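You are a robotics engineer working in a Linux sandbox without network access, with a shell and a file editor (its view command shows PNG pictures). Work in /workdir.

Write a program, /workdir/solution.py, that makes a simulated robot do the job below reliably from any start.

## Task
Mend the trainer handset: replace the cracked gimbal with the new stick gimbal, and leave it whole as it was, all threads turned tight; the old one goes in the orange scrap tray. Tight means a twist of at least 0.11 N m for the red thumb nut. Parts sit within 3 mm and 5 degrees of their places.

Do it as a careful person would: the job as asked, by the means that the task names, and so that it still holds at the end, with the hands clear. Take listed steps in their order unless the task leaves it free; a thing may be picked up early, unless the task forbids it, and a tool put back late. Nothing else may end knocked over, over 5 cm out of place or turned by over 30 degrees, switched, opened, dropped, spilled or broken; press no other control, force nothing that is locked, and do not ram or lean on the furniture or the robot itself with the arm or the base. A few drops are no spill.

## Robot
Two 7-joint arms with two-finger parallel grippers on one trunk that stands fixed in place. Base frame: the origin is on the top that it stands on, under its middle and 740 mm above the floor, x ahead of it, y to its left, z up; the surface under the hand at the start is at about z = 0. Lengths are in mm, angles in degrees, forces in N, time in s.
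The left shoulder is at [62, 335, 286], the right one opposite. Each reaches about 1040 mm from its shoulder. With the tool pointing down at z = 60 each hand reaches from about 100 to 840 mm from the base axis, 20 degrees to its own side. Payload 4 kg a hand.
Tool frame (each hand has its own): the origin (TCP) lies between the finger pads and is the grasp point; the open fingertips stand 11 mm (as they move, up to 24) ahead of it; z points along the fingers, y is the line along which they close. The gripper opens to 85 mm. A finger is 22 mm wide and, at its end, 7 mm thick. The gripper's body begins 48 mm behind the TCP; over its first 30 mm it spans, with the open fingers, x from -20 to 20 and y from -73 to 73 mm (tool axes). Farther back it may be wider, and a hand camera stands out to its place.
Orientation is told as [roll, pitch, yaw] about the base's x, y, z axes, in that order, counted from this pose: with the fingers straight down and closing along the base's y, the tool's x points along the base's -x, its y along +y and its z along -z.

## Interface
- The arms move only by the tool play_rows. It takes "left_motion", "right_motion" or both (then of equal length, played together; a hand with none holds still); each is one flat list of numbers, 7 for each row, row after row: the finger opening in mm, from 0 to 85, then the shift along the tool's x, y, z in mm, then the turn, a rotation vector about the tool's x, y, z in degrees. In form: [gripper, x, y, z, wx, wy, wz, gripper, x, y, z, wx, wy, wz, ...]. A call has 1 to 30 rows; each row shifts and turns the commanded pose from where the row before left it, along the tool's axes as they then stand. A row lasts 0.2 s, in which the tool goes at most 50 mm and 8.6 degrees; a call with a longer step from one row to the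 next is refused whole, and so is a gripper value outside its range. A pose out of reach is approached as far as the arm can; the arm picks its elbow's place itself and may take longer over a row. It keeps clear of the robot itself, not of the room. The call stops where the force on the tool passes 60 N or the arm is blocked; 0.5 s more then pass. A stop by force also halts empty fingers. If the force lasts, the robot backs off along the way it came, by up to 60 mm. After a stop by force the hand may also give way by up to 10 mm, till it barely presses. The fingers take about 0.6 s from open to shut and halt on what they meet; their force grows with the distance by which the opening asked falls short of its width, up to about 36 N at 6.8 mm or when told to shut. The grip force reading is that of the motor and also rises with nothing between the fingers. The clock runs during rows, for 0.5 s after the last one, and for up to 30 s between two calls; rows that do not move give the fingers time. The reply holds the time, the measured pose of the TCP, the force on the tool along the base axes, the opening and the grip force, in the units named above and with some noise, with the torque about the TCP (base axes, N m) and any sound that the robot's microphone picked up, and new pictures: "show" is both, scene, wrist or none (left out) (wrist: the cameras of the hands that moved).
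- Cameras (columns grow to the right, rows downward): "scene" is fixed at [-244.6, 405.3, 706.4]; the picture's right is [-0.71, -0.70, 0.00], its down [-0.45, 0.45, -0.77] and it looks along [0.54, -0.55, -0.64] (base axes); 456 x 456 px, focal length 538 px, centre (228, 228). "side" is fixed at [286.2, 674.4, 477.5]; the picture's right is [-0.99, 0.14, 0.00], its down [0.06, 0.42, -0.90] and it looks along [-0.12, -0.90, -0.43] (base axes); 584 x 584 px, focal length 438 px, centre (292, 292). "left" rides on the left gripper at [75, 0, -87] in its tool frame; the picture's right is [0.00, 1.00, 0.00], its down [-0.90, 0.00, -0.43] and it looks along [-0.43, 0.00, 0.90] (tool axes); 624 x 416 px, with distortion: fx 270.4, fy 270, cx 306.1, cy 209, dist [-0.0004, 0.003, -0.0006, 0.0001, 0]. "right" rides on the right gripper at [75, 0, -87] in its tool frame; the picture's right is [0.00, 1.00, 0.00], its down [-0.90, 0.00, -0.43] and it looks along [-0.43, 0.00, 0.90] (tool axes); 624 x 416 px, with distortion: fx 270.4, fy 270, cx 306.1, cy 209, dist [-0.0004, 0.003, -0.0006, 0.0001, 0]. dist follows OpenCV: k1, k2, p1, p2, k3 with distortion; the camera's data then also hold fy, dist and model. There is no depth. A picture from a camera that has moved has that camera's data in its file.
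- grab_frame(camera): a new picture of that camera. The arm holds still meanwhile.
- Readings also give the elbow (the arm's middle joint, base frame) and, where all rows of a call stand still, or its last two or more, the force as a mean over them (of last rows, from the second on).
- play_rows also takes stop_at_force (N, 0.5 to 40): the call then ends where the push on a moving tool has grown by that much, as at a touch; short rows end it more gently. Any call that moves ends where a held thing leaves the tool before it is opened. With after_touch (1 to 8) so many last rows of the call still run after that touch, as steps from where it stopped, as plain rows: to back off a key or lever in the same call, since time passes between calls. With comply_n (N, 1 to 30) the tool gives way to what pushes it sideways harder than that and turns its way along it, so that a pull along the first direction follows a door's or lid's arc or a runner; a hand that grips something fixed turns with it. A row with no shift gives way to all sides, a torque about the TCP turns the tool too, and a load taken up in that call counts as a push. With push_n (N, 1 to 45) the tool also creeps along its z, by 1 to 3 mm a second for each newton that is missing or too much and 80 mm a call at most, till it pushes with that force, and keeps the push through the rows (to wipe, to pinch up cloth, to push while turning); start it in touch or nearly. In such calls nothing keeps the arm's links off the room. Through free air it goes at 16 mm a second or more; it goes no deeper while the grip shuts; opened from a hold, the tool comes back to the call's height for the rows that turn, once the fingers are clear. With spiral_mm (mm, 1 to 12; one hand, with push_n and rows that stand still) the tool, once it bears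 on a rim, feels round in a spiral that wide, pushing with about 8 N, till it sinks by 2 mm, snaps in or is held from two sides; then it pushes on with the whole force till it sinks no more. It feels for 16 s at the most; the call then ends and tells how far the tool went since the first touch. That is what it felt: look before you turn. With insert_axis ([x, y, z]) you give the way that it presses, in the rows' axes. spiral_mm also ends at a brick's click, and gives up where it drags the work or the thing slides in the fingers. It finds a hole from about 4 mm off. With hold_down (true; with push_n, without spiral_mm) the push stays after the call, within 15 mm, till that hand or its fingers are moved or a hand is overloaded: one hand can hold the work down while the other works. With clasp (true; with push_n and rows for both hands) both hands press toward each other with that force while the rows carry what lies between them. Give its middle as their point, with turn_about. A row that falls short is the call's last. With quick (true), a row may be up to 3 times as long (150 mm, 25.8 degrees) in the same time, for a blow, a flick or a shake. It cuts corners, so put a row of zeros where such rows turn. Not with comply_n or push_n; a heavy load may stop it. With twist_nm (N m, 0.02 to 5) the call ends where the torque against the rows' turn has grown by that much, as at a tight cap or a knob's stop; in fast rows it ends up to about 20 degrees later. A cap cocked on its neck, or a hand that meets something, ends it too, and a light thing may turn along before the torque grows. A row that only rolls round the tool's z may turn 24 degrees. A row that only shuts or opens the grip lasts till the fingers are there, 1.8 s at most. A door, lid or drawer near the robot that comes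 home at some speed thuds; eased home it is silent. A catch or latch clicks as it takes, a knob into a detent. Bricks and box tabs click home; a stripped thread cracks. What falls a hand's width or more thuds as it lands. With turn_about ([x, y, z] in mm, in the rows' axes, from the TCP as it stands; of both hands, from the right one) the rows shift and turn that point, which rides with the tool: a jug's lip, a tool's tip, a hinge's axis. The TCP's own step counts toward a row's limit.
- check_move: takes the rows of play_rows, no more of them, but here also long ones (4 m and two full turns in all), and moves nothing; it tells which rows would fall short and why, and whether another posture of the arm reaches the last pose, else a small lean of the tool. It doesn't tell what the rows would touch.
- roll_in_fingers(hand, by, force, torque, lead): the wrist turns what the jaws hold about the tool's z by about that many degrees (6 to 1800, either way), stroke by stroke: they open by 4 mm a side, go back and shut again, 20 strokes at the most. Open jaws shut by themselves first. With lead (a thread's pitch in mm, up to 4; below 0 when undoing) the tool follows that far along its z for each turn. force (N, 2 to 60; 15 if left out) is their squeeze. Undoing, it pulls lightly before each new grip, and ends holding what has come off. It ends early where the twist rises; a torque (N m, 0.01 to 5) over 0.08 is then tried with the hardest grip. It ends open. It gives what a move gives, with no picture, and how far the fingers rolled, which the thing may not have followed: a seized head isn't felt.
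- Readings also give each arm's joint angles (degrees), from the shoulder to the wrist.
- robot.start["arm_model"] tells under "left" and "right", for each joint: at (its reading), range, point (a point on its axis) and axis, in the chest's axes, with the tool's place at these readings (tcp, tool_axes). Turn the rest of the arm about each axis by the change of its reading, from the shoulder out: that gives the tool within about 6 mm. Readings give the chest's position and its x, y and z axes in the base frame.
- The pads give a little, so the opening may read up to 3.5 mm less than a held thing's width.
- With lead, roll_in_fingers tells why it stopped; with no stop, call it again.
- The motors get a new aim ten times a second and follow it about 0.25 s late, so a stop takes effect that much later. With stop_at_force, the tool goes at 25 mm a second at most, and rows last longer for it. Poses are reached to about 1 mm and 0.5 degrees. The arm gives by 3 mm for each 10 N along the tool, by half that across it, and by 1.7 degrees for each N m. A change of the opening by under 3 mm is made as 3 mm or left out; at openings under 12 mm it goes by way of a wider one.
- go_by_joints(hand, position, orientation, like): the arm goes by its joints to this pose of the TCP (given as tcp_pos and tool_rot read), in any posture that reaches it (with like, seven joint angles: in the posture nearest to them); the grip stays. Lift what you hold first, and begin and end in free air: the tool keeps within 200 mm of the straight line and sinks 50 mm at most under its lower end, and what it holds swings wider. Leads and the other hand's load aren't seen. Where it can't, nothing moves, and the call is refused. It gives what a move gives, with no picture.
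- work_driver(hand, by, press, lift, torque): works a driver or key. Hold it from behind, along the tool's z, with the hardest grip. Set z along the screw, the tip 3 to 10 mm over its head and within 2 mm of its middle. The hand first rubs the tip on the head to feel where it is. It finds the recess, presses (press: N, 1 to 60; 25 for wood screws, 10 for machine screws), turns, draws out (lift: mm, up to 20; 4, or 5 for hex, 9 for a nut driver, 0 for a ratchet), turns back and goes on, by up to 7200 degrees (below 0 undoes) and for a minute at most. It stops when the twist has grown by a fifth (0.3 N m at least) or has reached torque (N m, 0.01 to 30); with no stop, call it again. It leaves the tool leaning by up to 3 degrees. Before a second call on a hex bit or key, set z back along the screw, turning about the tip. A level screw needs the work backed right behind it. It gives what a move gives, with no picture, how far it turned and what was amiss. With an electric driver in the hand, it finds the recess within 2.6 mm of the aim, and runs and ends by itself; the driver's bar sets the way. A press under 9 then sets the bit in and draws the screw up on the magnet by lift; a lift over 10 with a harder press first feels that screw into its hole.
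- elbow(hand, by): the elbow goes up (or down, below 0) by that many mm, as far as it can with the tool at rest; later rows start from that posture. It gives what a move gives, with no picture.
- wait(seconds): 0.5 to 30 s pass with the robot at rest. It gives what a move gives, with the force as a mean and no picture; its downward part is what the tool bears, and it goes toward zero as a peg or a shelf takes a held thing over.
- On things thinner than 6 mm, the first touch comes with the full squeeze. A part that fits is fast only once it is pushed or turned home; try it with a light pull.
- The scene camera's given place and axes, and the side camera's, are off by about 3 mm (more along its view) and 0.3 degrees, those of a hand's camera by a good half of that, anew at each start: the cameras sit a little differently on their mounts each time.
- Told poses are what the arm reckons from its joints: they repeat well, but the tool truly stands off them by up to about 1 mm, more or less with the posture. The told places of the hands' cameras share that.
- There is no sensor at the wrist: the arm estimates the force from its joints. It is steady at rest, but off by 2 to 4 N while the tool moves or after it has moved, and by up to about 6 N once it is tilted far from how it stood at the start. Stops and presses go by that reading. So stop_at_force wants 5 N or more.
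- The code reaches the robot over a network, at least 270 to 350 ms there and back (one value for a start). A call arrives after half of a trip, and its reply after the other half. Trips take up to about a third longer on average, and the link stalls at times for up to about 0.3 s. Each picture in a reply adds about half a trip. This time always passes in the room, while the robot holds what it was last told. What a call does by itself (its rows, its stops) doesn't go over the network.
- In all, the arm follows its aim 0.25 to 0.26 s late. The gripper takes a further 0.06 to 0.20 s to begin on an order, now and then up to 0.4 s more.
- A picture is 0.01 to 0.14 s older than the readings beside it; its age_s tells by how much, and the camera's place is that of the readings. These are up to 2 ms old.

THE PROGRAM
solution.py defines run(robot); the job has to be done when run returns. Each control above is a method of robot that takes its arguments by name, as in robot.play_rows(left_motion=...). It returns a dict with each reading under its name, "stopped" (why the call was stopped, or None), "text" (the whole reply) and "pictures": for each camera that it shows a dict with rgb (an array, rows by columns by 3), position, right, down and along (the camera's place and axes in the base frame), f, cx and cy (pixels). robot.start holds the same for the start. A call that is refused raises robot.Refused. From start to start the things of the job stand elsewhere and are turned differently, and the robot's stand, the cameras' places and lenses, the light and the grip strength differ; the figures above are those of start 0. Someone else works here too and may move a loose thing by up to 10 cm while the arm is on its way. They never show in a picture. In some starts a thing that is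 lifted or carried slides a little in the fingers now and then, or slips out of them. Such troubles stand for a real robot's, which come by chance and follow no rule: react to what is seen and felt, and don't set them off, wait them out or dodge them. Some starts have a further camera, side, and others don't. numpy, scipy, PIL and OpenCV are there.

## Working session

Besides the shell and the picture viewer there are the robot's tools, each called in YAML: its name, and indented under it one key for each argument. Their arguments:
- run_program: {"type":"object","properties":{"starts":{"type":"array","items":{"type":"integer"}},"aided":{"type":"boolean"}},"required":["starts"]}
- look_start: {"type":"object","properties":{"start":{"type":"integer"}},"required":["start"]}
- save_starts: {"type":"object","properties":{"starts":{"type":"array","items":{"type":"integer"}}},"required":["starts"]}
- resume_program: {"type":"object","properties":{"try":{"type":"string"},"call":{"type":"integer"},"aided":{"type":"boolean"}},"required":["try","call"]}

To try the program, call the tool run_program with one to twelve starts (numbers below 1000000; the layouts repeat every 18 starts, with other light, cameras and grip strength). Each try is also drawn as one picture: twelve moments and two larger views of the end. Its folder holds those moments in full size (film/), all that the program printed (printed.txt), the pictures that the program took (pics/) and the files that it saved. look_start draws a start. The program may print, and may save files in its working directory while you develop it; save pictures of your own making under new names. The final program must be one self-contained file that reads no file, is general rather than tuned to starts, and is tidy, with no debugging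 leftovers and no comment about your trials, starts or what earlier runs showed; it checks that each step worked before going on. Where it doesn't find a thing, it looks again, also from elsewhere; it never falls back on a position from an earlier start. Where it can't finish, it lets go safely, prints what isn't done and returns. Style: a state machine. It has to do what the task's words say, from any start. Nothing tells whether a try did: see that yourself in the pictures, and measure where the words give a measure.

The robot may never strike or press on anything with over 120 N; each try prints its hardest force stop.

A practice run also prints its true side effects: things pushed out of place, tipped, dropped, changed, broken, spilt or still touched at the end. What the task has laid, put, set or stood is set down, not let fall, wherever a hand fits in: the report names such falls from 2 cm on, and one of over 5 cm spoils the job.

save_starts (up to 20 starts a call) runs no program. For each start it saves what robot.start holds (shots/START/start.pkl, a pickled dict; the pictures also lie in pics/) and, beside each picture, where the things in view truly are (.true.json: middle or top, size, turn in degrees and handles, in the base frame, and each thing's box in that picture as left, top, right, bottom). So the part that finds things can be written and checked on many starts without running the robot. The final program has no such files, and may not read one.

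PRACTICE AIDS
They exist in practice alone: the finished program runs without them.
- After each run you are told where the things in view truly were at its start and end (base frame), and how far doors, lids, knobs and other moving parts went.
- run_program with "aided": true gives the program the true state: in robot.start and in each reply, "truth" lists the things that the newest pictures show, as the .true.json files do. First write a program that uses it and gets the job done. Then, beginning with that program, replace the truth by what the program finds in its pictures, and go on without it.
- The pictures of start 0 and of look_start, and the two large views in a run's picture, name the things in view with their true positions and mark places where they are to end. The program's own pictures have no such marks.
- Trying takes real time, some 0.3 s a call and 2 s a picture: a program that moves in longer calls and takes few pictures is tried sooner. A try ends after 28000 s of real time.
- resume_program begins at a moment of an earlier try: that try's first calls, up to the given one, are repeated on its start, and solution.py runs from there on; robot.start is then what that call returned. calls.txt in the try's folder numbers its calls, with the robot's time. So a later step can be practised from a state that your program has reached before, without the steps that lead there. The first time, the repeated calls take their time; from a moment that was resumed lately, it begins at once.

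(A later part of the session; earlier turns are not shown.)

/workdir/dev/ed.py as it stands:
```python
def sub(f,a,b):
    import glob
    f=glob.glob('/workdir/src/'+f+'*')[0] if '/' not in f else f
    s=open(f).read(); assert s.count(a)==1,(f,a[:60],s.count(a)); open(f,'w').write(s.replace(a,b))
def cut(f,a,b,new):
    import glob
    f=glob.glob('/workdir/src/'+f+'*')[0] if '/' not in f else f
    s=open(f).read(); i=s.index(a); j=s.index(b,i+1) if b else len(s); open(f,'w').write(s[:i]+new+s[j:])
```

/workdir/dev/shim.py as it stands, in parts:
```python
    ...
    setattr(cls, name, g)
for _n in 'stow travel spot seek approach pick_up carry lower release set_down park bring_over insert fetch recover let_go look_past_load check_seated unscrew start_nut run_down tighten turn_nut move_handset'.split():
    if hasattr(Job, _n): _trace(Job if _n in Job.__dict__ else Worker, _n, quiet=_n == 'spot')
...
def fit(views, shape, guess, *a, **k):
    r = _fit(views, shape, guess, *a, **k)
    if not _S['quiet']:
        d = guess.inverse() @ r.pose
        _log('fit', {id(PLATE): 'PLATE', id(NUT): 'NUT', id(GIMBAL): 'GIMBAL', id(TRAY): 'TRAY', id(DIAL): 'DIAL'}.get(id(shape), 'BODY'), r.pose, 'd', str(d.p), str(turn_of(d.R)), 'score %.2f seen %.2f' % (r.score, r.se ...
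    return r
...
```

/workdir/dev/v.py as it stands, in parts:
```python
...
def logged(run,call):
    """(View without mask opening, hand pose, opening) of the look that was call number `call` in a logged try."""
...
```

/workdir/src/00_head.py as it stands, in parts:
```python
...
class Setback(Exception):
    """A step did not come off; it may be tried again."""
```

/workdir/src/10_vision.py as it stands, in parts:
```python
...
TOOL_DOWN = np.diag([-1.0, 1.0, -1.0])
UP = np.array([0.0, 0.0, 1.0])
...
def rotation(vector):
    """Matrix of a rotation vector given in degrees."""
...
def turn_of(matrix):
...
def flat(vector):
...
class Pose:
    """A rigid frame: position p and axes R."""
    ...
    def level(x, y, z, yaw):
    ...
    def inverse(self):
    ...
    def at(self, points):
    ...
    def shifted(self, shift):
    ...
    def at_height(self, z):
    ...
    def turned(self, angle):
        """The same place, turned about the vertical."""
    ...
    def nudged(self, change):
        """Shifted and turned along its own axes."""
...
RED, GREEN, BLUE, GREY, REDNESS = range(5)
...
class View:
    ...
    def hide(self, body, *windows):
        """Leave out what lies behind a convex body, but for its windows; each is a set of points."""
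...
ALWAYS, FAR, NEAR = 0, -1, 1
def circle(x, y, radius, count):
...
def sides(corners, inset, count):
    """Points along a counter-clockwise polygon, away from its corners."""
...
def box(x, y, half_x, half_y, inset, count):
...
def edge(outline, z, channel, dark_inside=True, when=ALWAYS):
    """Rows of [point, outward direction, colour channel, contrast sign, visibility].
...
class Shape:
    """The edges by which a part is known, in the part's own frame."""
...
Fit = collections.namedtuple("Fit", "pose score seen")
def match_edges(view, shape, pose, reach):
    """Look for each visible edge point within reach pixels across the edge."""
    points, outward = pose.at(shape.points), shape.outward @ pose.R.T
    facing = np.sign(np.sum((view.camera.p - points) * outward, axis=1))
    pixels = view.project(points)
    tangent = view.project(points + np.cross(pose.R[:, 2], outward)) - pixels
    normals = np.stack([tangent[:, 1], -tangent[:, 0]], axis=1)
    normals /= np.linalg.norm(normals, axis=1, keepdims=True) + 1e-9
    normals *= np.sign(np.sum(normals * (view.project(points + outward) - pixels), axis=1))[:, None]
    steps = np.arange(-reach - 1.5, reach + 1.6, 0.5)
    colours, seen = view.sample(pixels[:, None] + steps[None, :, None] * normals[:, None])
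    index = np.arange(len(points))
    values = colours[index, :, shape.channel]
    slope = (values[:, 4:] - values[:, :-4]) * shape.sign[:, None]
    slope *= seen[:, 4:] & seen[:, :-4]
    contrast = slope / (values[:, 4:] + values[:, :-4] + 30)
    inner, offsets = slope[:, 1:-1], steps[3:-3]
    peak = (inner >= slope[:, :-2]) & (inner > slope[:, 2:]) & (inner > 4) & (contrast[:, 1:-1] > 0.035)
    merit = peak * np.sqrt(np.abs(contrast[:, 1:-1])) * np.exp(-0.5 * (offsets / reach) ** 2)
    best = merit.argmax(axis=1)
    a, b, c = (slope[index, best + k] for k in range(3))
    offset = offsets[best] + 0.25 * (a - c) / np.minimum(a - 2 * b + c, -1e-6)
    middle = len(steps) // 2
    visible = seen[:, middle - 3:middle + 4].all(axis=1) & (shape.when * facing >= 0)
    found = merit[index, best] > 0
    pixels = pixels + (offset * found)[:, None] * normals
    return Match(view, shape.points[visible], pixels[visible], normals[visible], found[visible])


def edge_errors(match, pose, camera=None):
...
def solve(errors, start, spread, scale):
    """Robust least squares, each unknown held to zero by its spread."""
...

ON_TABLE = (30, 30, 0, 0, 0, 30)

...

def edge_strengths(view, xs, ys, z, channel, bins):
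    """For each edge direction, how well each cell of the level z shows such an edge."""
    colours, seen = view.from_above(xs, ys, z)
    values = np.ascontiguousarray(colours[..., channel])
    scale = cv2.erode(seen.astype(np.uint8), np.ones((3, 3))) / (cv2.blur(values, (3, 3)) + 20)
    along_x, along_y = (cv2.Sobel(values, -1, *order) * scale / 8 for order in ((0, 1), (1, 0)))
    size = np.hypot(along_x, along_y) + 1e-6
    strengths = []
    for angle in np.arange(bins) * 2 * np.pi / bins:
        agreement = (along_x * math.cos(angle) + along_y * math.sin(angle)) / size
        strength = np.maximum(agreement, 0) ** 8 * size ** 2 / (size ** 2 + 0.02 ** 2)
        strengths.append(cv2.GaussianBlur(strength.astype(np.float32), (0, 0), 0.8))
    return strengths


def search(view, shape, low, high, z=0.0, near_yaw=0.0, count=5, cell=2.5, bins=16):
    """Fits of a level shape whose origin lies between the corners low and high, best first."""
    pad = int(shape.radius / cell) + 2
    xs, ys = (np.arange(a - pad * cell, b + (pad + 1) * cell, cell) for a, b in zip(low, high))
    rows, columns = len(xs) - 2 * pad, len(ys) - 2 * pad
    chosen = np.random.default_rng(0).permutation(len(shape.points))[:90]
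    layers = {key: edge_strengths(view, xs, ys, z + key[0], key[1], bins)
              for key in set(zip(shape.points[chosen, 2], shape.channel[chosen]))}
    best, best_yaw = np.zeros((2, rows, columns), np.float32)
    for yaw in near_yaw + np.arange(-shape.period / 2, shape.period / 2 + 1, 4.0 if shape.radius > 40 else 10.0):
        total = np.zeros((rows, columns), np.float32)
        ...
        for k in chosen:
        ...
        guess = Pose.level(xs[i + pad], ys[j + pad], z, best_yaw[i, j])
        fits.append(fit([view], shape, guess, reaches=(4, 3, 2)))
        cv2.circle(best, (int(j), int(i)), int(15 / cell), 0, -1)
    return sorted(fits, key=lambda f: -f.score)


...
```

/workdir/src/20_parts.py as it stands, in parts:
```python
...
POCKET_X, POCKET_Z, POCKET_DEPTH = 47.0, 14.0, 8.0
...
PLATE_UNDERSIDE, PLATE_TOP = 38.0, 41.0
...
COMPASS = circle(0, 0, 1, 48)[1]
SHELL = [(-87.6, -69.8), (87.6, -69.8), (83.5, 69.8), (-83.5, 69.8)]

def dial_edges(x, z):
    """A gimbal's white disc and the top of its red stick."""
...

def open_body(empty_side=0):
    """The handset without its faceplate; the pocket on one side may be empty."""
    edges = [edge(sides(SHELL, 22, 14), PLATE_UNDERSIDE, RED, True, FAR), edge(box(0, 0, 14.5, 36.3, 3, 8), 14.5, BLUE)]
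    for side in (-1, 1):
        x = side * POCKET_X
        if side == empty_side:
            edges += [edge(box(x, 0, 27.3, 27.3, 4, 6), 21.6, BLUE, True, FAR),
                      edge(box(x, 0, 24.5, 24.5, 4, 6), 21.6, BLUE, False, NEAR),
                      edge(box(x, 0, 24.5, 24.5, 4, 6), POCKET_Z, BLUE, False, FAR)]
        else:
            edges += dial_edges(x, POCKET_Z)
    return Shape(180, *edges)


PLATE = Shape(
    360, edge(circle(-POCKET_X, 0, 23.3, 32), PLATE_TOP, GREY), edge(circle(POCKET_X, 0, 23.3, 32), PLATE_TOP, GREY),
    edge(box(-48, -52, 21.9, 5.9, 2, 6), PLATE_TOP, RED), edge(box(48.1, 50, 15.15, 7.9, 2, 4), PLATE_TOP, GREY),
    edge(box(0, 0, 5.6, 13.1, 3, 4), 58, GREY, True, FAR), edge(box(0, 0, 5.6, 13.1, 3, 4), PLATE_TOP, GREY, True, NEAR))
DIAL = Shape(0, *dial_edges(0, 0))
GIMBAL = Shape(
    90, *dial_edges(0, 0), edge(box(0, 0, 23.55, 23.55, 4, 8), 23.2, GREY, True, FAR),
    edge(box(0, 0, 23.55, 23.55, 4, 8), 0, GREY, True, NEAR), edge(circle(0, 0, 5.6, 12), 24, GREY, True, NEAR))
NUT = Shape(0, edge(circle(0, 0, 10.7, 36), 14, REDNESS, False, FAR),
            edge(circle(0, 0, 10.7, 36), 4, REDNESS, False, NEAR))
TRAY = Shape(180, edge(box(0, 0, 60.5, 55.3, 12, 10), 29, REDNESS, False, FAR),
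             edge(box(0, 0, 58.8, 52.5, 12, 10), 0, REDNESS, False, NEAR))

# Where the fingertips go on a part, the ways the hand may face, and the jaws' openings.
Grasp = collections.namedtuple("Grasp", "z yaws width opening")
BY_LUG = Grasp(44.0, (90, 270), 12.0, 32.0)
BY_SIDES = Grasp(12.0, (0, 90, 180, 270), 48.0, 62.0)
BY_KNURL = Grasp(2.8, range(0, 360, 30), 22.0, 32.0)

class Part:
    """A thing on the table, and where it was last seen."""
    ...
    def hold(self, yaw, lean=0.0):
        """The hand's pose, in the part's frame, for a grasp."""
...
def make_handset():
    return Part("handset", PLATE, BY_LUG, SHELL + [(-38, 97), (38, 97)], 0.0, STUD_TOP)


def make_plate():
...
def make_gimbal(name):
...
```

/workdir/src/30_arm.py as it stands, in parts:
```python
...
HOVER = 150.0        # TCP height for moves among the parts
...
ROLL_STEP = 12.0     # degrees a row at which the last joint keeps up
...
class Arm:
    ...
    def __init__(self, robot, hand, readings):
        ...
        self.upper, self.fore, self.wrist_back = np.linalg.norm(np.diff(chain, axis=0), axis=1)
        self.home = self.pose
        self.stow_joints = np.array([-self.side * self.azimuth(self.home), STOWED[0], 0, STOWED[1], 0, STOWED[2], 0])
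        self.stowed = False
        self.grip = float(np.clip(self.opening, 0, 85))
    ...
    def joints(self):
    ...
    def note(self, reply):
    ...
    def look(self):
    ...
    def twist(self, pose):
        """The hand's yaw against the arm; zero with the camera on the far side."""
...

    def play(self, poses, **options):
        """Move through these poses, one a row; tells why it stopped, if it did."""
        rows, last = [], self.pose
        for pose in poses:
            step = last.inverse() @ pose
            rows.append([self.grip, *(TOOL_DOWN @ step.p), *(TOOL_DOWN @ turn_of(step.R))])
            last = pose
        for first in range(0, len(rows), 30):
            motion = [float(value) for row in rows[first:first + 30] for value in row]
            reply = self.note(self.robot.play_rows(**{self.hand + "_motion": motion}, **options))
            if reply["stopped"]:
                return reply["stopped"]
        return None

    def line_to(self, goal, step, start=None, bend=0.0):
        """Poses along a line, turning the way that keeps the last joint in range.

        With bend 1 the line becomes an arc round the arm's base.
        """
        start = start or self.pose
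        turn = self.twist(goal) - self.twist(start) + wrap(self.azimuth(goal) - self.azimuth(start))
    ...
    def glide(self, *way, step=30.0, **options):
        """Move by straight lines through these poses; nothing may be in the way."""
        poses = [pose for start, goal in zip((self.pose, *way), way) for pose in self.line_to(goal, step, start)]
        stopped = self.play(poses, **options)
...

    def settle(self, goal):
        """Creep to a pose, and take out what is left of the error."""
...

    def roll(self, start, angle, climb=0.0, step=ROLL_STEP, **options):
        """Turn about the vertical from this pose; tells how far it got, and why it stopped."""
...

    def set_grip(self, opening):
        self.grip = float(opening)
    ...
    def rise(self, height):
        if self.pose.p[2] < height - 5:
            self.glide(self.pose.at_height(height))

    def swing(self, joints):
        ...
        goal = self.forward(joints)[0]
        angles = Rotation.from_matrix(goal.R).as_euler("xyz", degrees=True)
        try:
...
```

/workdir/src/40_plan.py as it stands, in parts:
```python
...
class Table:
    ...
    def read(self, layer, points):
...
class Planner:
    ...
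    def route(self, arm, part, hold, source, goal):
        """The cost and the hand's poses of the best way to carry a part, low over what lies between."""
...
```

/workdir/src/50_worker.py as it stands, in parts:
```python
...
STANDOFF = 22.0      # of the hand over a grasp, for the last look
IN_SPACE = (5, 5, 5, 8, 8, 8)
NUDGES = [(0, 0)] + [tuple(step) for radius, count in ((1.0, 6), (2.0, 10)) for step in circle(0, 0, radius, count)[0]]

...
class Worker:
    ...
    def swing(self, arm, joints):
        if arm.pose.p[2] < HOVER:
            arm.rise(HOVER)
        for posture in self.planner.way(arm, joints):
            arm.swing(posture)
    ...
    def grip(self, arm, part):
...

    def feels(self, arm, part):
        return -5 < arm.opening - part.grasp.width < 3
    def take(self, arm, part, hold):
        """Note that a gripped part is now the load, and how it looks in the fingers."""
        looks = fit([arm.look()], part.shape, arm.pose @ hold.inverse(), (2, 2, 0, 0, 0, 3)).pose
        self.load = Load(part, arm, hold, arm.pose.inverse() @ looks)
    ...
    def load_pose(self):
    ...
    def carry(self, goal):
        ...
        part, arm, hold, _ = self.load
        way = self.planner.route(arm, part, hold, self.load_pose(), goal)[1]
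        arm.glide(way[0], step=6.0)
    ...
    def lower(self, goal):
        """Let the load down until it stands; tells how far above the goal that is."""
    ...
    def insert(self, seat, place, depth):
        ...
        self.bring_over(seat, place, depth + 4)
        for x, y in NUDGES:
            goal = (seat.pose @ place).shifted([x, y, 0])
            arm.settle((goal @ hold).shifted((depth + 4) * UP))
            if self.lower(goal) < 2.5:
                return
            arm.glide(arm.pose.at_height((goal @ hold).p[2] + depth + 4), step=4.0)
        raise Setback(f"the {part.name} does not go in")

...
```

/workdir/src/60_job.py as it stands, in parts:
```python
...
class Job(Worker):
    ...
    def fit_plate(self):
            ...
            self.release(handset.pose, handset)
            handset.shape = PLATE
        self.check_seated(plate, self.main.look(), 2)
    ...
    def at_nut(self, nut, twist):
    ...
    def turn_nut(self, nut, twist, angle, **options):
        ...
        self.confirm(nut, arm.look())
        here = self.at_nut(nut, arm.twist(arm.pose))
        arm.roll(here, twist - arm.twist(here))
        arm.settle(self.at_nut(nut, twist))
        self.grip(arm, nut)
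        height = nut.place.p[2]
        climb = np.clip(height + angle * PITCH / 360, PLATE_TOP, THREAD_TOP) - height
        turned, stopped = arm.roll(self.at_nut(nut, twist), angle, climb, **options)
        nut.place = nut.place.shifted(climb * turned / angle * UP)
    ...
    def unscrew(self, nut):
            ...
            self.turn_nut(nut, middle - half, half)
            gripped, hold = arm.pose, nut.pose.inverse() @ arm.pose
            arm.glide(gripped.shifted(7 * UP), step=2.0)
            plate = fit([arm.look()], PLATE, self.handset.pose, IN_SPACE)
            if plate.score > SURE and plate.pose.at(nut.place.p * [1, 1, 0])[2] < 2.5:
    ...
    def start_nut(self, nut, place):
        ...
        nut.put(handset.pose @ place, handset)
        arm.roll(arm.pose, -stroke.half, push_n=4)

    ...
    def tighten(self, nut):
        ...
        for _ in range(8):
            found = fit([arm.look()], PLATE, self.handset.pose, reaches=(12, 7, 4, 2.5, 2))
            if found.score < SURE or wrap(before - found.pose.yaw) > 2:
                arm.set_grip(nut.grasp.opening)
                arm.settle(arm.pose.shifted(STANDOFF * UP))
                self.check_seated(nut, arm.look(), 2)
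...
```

View /workdir/dev/a.png

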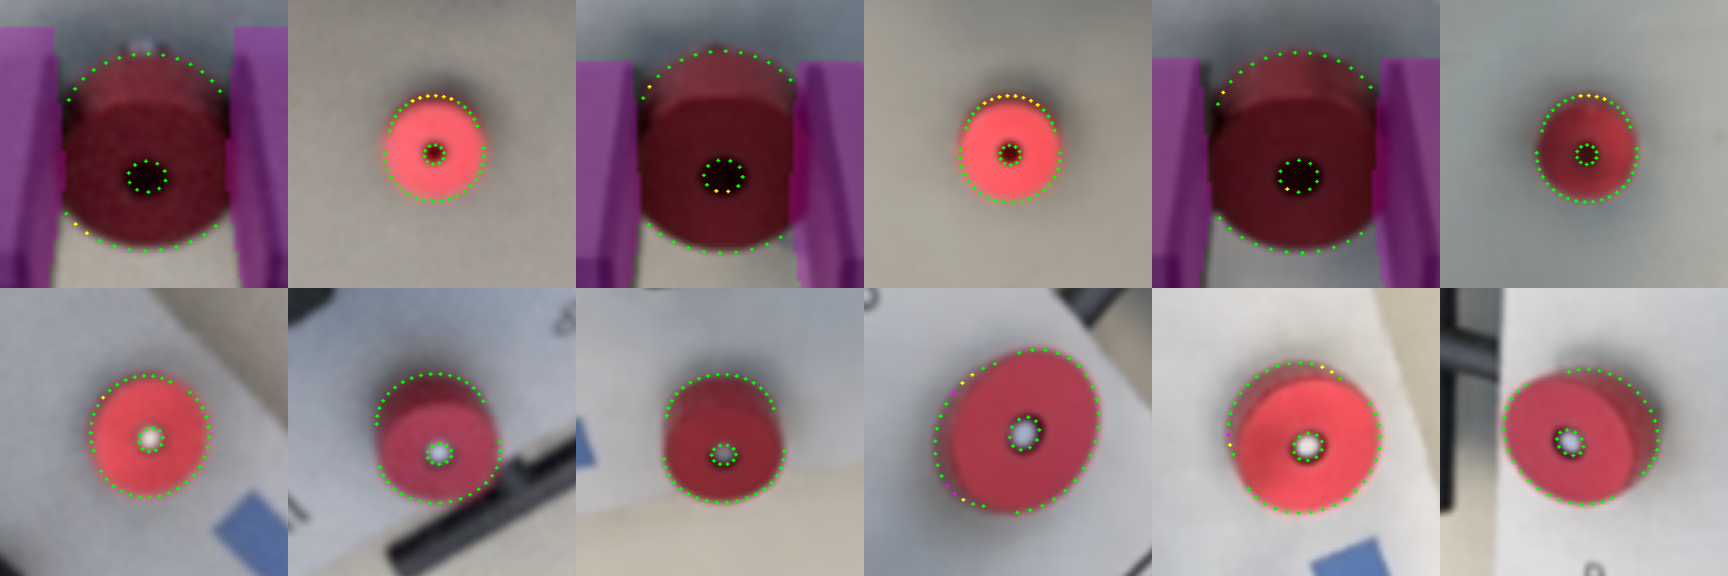

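```bash
cd /workdir; python - <<'EOF'
exec(open('/workdir/dev/ed.py').read())
sub('10','''    facing = np.sign(np.sum((view.camera.p - points) * outward, axis=1))
''','''    facing = np.digitize(np.sum((view.camera.p - points) * outward, axis=1), [0, 6]) - 1
''')
sub('10','(shape.when * facing >= 0)','((shape.when == ALWAYS) | (shape.when == facing))')
cut('10','ON_TABLE = ','def edge_strengths','''ON_TABLE = (6, 6, 0, 0, 0, 6)
IN_SPACE = (5, 5, 5, 8, 8, 8)


def fit(views, shape, guess, spread=ON_TABLE, reaches=(7, 4, 2.5, 2)):
    """The pose near the guess at which the shape's edges lie on the pictures' edges.

    The score is the share of the edges in view that are found; seen is the share that is in view.
    """
    change, spread = np.zeros(6), np.array(spread) * [1, 1, 1, 1, 1, shape.period > 0]
    for reach in reaches:
        matches = [match_edges(view, shape, guess.nudged(change), reach) for view in views]
        change = solve(lambda x: np.concatenate([edge_errors(m, guess.nudged(x)) for m in matches]),
                       change, spread, reach / 2)
    pose, hits, visible = guess.nudged(change), 0, 0
    for view in views:
        match = match_edges(view, shape, pose, 2)
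        tolerance = np.clip(1.1 * view.focal[0] / np.linalg.norm(view.camera.p - pose.p), 1.0, 1.6)
        hits += np.sum(np.abs(edge_errors(match, pose)) < tolerance)
        visible += len(match.points)
    return Fit(pose, hits / max(visible, 20), visible / np.sum(np.where(shape.when == ALWAYS, 1, 0.5)))


''')
sub('10','''        fits.append(fit([view], shape, guess, reaches=(4, 3, 2)))
''','''        found = fit([view], shape, guess, reaches=(4, 3, 2))
        fits.append(found._replace(score=found.score * min(1.0, found.seen / 0.4)))
''')
sub('50','IN_SPACE = (5, 5, 5, 8, 8, 8)\n','')
cut('20','def open_body','# Where the fingertips','''def open_body(empty_side=0):
    """The handset without its faceplate; the pocket on one side may be empty."""
    edges = [SHELL_FOOT, edge(sides(SHELL, 22, 14), PLATE_UNDERSIDE, RED, True, FAR),
             edge(box(0, 0, 14.5, 36.3, 3, 8), 14.5, BLUE)]
    for side in (-1, 1):
        x = side * POCKET_X
        if side == empty_side:
            edges += [edge(box(x, 0, 27.3, 27.3, 4, 6), 21.6, BLUE, True, FAR),
                      edge(box(x, 0, 24.5, 24.5, 4, 6), 21.6, BLUE, False, NEAR),
                      edge(box(x, 0, 24.5, 24.5, 4, 6), POCKET_Z, BLUE, False, FAR)]
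        else:
            edges += dial_edges(x, POCKET_Z)
    return Shape(180, *edges)


SHELL_FOOT = edge(sides(SHELL, 22, 12), 0, RED, True, NEAR)
PLATE_EDGES = (
    edge(circle(-POCKET_X, 0, 23.3, 32), PLATE_TOP, GREY), edge(circle(POCKET_X, 0, 23.3, 32), PLATE_TOP, GREY),
    edge(box(-48, -52, 21.9, 5.9, 2, 6), PLATE_TOP, RED), edge(box(48, 50, 15, 7.9, 2, 4), PLATE_TOP, GREY),
    edge(box(0, 0, 5.4, 13.3, 3, 4), 58, GREY, True, FAR), edge(box(0, 0, 5.2, 13.5, 3, 4), PLATE_TOP, GREY, True, NEAR))
PLATE = Shape(360, *PLATE_EDGES)
CLOSED_BODY = Shape(360, *PLATE_EDGES, SHELL_FOOT, edge(sides(SHELL, 22, 12), PLATE_UNDERSIDE, RED, False, NEAR))
DIAL = Shape(0, *dial_edges(0, 0))
GIMBAL = Shape(
    90, *dial_edges(0, 0), edge(box(0, 0, 23.55, 23.55, 4, 8), 23.2, GREY, True, FAR),
    edge(box(0, 0, 23.55, 23.55, 4, 8), 0, GREY, True, NEAR), edge(circle(0, 0, 5.6, 12), 24, GREY, True, NEAR))
NUT = Shape(0, edge(circle(0, 0, 10.75, 36), 14, REDNESS, False, FAR), edge(circle(0, 0, 2.3, 12), 14, REDNESS),
            edge(circle(0, 0, 10.4, 20), 4, REDNESS, False, NEAR))
TRAY = Shape(180, edge(box(0, 0, 60.1, 55, 12, 10), 28.6, REDNESS, False, FAR),
             edge(box(0, 0, 58.8, 52.6, 12, 10), 0, REDNESS, False, NEAR))

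''')
sub('20','SHELL = [(-87.6, -69.8), (87.6, -69.8), (83.5, 69.8), (-83.5, 69.8)]','SHELL = [(-87.6, -69.9), (87.6, -69.9), (83.5, 69.9), (-83.5, 69.9)]')
sub('20','Part("handset", PLATE,','Part("handset", CLOSED_BODY,')
sub('60','handset.shape = PLATE','handset.shape = CLOSED_BODY')
sub('60','fit([arm.look()], PLATE, self.handset.pose, IN_SPACE)','fit([arm.look()], CLOSED_BODY, self.handset.pose, IN_SPACE)')
sub('60','fit([arm.look()], PLATE, self.handset.pose, reaches','fit([arm.look()], CLOSED_BODY, self.handset.pose, reaches')
# arm: commanded pose
sub('30','        self.home = self.pose\n','        self.home = self.pose\n        self.aim = self.pose    # the commanded pose, from which rows count\n')
cut('30','    def play(self','    def line_to','''    def play(self, poses, **options):
        """Move through these poses, one a row; tells why it stopped, if it did."""
        for first in range(0, len(poses), 30):
            motion = []
            for pose in poses[first:first + 30]:
                step = self.aim.inverse() @ pose
                shift, turn = np.round([step.p, turn_of(step.R)], 1)    # rows are read to a tenth
                self.aim = self.aim @ Pose(shift, rotation(turn))
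                motion += [self.grip, *(TOOL_DOWN @ shift).tolist(), *(TOOL_DOWN @ turn).tolist()]
            stopped = self.note(self.robot.play_rows(**{self.hand + "_motion": motion}, **options))["stopped"]
            error = self.aim.inverse() @ self.pose
            if stopped or "push_n" in options or np.linalg.norm(error.p) > 3 or np.linalg.norm(turn_of(error.R)) > 2:
                self.aim = self.pose
            if stopped:
                return stopped
        return None

''')
sub('30','start = start or self.pose','start = start or self.aim')
sub('30','zip((self.pose, *way), way)','zip((self.aim, *way), way)')
cut('30','    def settle','    def feel','''    def creep(self, goal):
        """Glide slowly, ready to stop at a touch."""
        self.glide(goal, step=5.0, stop_at_force=12)

''')
cut('30','    def roll(self','    def set_grip','''    def roll(self, angle, climb=0.0, step=ROLL_STEP, **options):
        """Turn about the vertical; tells how far it got, and why it stopped."""
        start, rows = self.aim, math.ceil(abs(angle) / step)
        stopped = self.play([start.turned(share * angle).shifted(share * climb * UP)
                             for share in np.arange(1, rows + 1) / rows], **options)
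        return self.twist(self.pose) - self.twist(start), stopped

''')
sub('30','''        if self.pose.p[2] < height - 5:
            self.glide(self.pose.at_height(height))''','''        if self.aim.p[2] < height - 5:
            self.glide(self.aim.at_height(height))''')
cut('30','        angles = Rotation.from_matrix(goal.R)',None,'''        position = np.round(goal.p, 1)
        angles = np.round(Rotation.from_matrix(goal.R).as_euler("xyz", degrees=True), 1)
        try:
            reply = self.note(self.robot.go_by_joints(
                hand=self.hand, position=position.tolist(), orientation=angles.tolist(), like=joints.tolist()))
        except self.robot.Refused as refusal:
            raise Setback(f"the {self.hand} arm has no way there: {refusal}")
        self.aim, self.stowed = Pose(position, Rotation.from_euler("xyz", angles, degrees=True).as_matrix()), False
        if reply["stopped"]:
            self.aim = self.pose
            raise Setback(f"the {self.hand} arm was stopped: {reply['stopped']}")
''')
import re
for f in ('src/50_worker.py','src/60_job.py'):
    s=open(f).read(); s=s.replace('.settle(','.creep(').replace('arm.pose.shifted','arm.aim.shifted').replace('arm.pose.at_height','arm.aim.at_height').replace('arm.roll(arm.pose, ','arm.roll('); open(f,'w').write(s)
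sub('50','''        if arm.pose.p[2] < HOVER:
            arm.rise(HOVER)
''','''        arm.rise(HOVER)
''')
sub('50','arm.pose @ hold.inverse(), (2, 2, 0, 0, 0, 3)).pose','arm.pose @ hold.inverse(), IN_SPACE).pose')
sub('50','''        way = self.planner.route(arm, part, hold, self.load_pose(), goal)[1]''','''        way = self.planner.route(arm, part, hold, arm.aim @ hold.inverse(), goal)[1]''')
sub('50','''        for x, y in NUDGES:
            goal = (seat.pose @ place).shifted([x, y, 0])
            arm.creep((goal @ hold).shifted((depth + 4) * UP))
            if self.lower(goal) < 2.5:
                return
''','''        for x, y in NUDGES:
            goal = (seat.pose @ place).shifted([x, y, 0])
            if x or y:
                arm.creep((goal @ hold).shifted((depth + 4) * UP))
            if self.lower(goal) < 2.5:
                return
''')
cut('60','        here = self.at_nut','        self.grip(arm, nut)','''        there = self.at_nut(nut, arm.twist(arm.aim))
        if flat(there.p - arm.aim.p) > 2.5 or abs(there.p[2] - arm.aim.p[2]) > 1 or arm.aim.tilt > 0.5:
            arm.creep(there)
        if abs(twist - arm.twist(arm.aim)) > 1:
            arm.roll(twist - arm.twist(arm.aim))
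''')
sub('60','arm.roll(self.at_nut(nut, twist), angle, climb, **options)','arm.roll(angle, climb, **options)')
sub('60','gripped, hold = arm.pose, nut.pose.inverse() @ arm.pose','gripped, hold = arm.aim, nut.hold(arm.aim.yaw - nut.pose.yaw)')
sub('/workdir/dev/shim.py',"id(PLATE): 'PLATE',","id(PLATE): 'PLATE', id(CLOSED_BODY): 'CLOSED',")
sub('/workdir/dev/shim.py',"'stow travel spot","'travel spot")
EOF
python dev/build.py dev/shim.py; python dev/t_search.py 0 6 12 | cut -c1-170; python - <<'EOF'
exec(open('/workdir/dev/v.py').read())
for r,c,sh,p in (('014_start0',145,CLOSED_BODY,(256.1,-83.9,0,-38.8)),('014_start5',45,CLOSED_BODY,(277.3,10.7,0,-68)),('014_start0',126,NUT,(489.2,-290.3,0,0)),('014_start13',133,NUT,(324.9,-124.3,0,0))):
    f=fit([logged(r,c)[0]],sh,Pose.level(*p)); print(f.pose.p,f.score,f.seen)
for r,c,sh,p,P,pp in (('014_start5',526,open_body(),(285.5,10.5,0,-66.9),make_plate(),(285.9,9.4,43.1,-66.8)),('014_start13',421,open_body(1),(297.5,54.2,0,-72),make_gimbal('a'),(312.4,10.7,67.5,108.2)),('014_start13',300,TRAY,(186.1,-176.7,0,-72.6),make_gimbal('a'),(184.6,-176.6,36.8,-72.7))):
    v=logged(r,c)[0]; pp=Pose.level(*pp); v.hide(pp.at(P.hull),*map(pp.at,P.windows)); f=fit([v],sh,Pose.level(*p)); print(f.pose.p,f.score,f.seen)
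EOF
```

```text
1666 lines
0 plat  sc 0.92(1.0)/0.42 si 0.97(1.0)/0.52 ri 0.96(0.9)/0.45 ri ---------/0.41 le 1.00(1.0)/0.44 le ---------/0.43 3.3s
0 gimb  sc 0.97(1.0)/0.25 si 0.99(1.0)/0.00 ri 0.97(0.9)/0.38 ri ---------/0.44 le 0.97(0.9)/0.00 le 1.00(1.0)/0.32 1.5s
0 tray  sc ---------/0.80 si ---------/1.00 ri 1.00(1.0)/0.47 ri 1.00(1.0)/0.25 le 0.74(1.0)/0.50 le 1.00(1.0)/0.25 1.7s
6 plat  sc 0.95(1.0)/0.43 si 0.86(1.0)/0.45 ri 1.00(1.0)/0.52 ri 1.00(1.0)/0.50 le ---------/0.37 3.1s
6 gimb  sc 0.99(1.0)/0.50 si 0.96(1.0)/0.00 ri ---------/0.24 ri ---------/0.00 le 1.00(1.0)/0.59 1.4s
6 tray  sc 0.82(1.0)/0.47 si 0.85(1.0)/0.57 ri 0.97(1.0)/0.45 ri 1.00(0.6)/0.31 le ---------/0.30 1.4s
12 plat  sc 0.93(1.0)/0.50 si 0.97(1.0)/0.47 ri 0.99(1.0)/0.38 ri 1.00(1.0)/0.48 le ---------/0.34 le 1.00(1.0)/0.42 3.7s
12 gimb  sc 0.97(1.0)/0.69 si 0.69(1.0)/0.34 ri ---------/0.34 ri 0.97(1.0)/0.44 le 0.96(1.0)/0.38 le 0.96(1.0)/0.32 1.6s
12 tray  sc 0.53(1.0)/0.45 si 1.00(1.0)/0.47 ri 1.00(1.0)/0.42 ri 1.00(1.0)/0.47 le ---------/0.28 le 1.00(1.0)/0.45 1.7s
[256.57 -83.25   0.  ] 0.8461538461538461 0.30952380952380953
[277.25  10.9    0.  ] 0.9310344827586207 0.34523809523809523
[ 490.36 -290.27    0.  ] 0.875 1.0
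[ 325.53 -125.44    0.  ] 0.8292682926829268 1.025
[285.48  10.51   0.  ] 0.8205128205128205 0.2708333333333333
[297.72  53.85   0.  ] 0.9090909090909091 0.29333333333333333
[ 186.08 -176.68    0.  ] 1.0 0.6
```

```bash
cd /workdir && ls && wc -l src/*
```

```text
dev
old
pics
runs
shots
solution.py
src
start0
   23 src/00_head.py
  328 src/10_vision.py
  141 src/20_parts.py
  216 src/30_arm.py
  244 src/40_plan.py
  263 src/50_worker.py
  366 src/60_job.py
 1581 total
```

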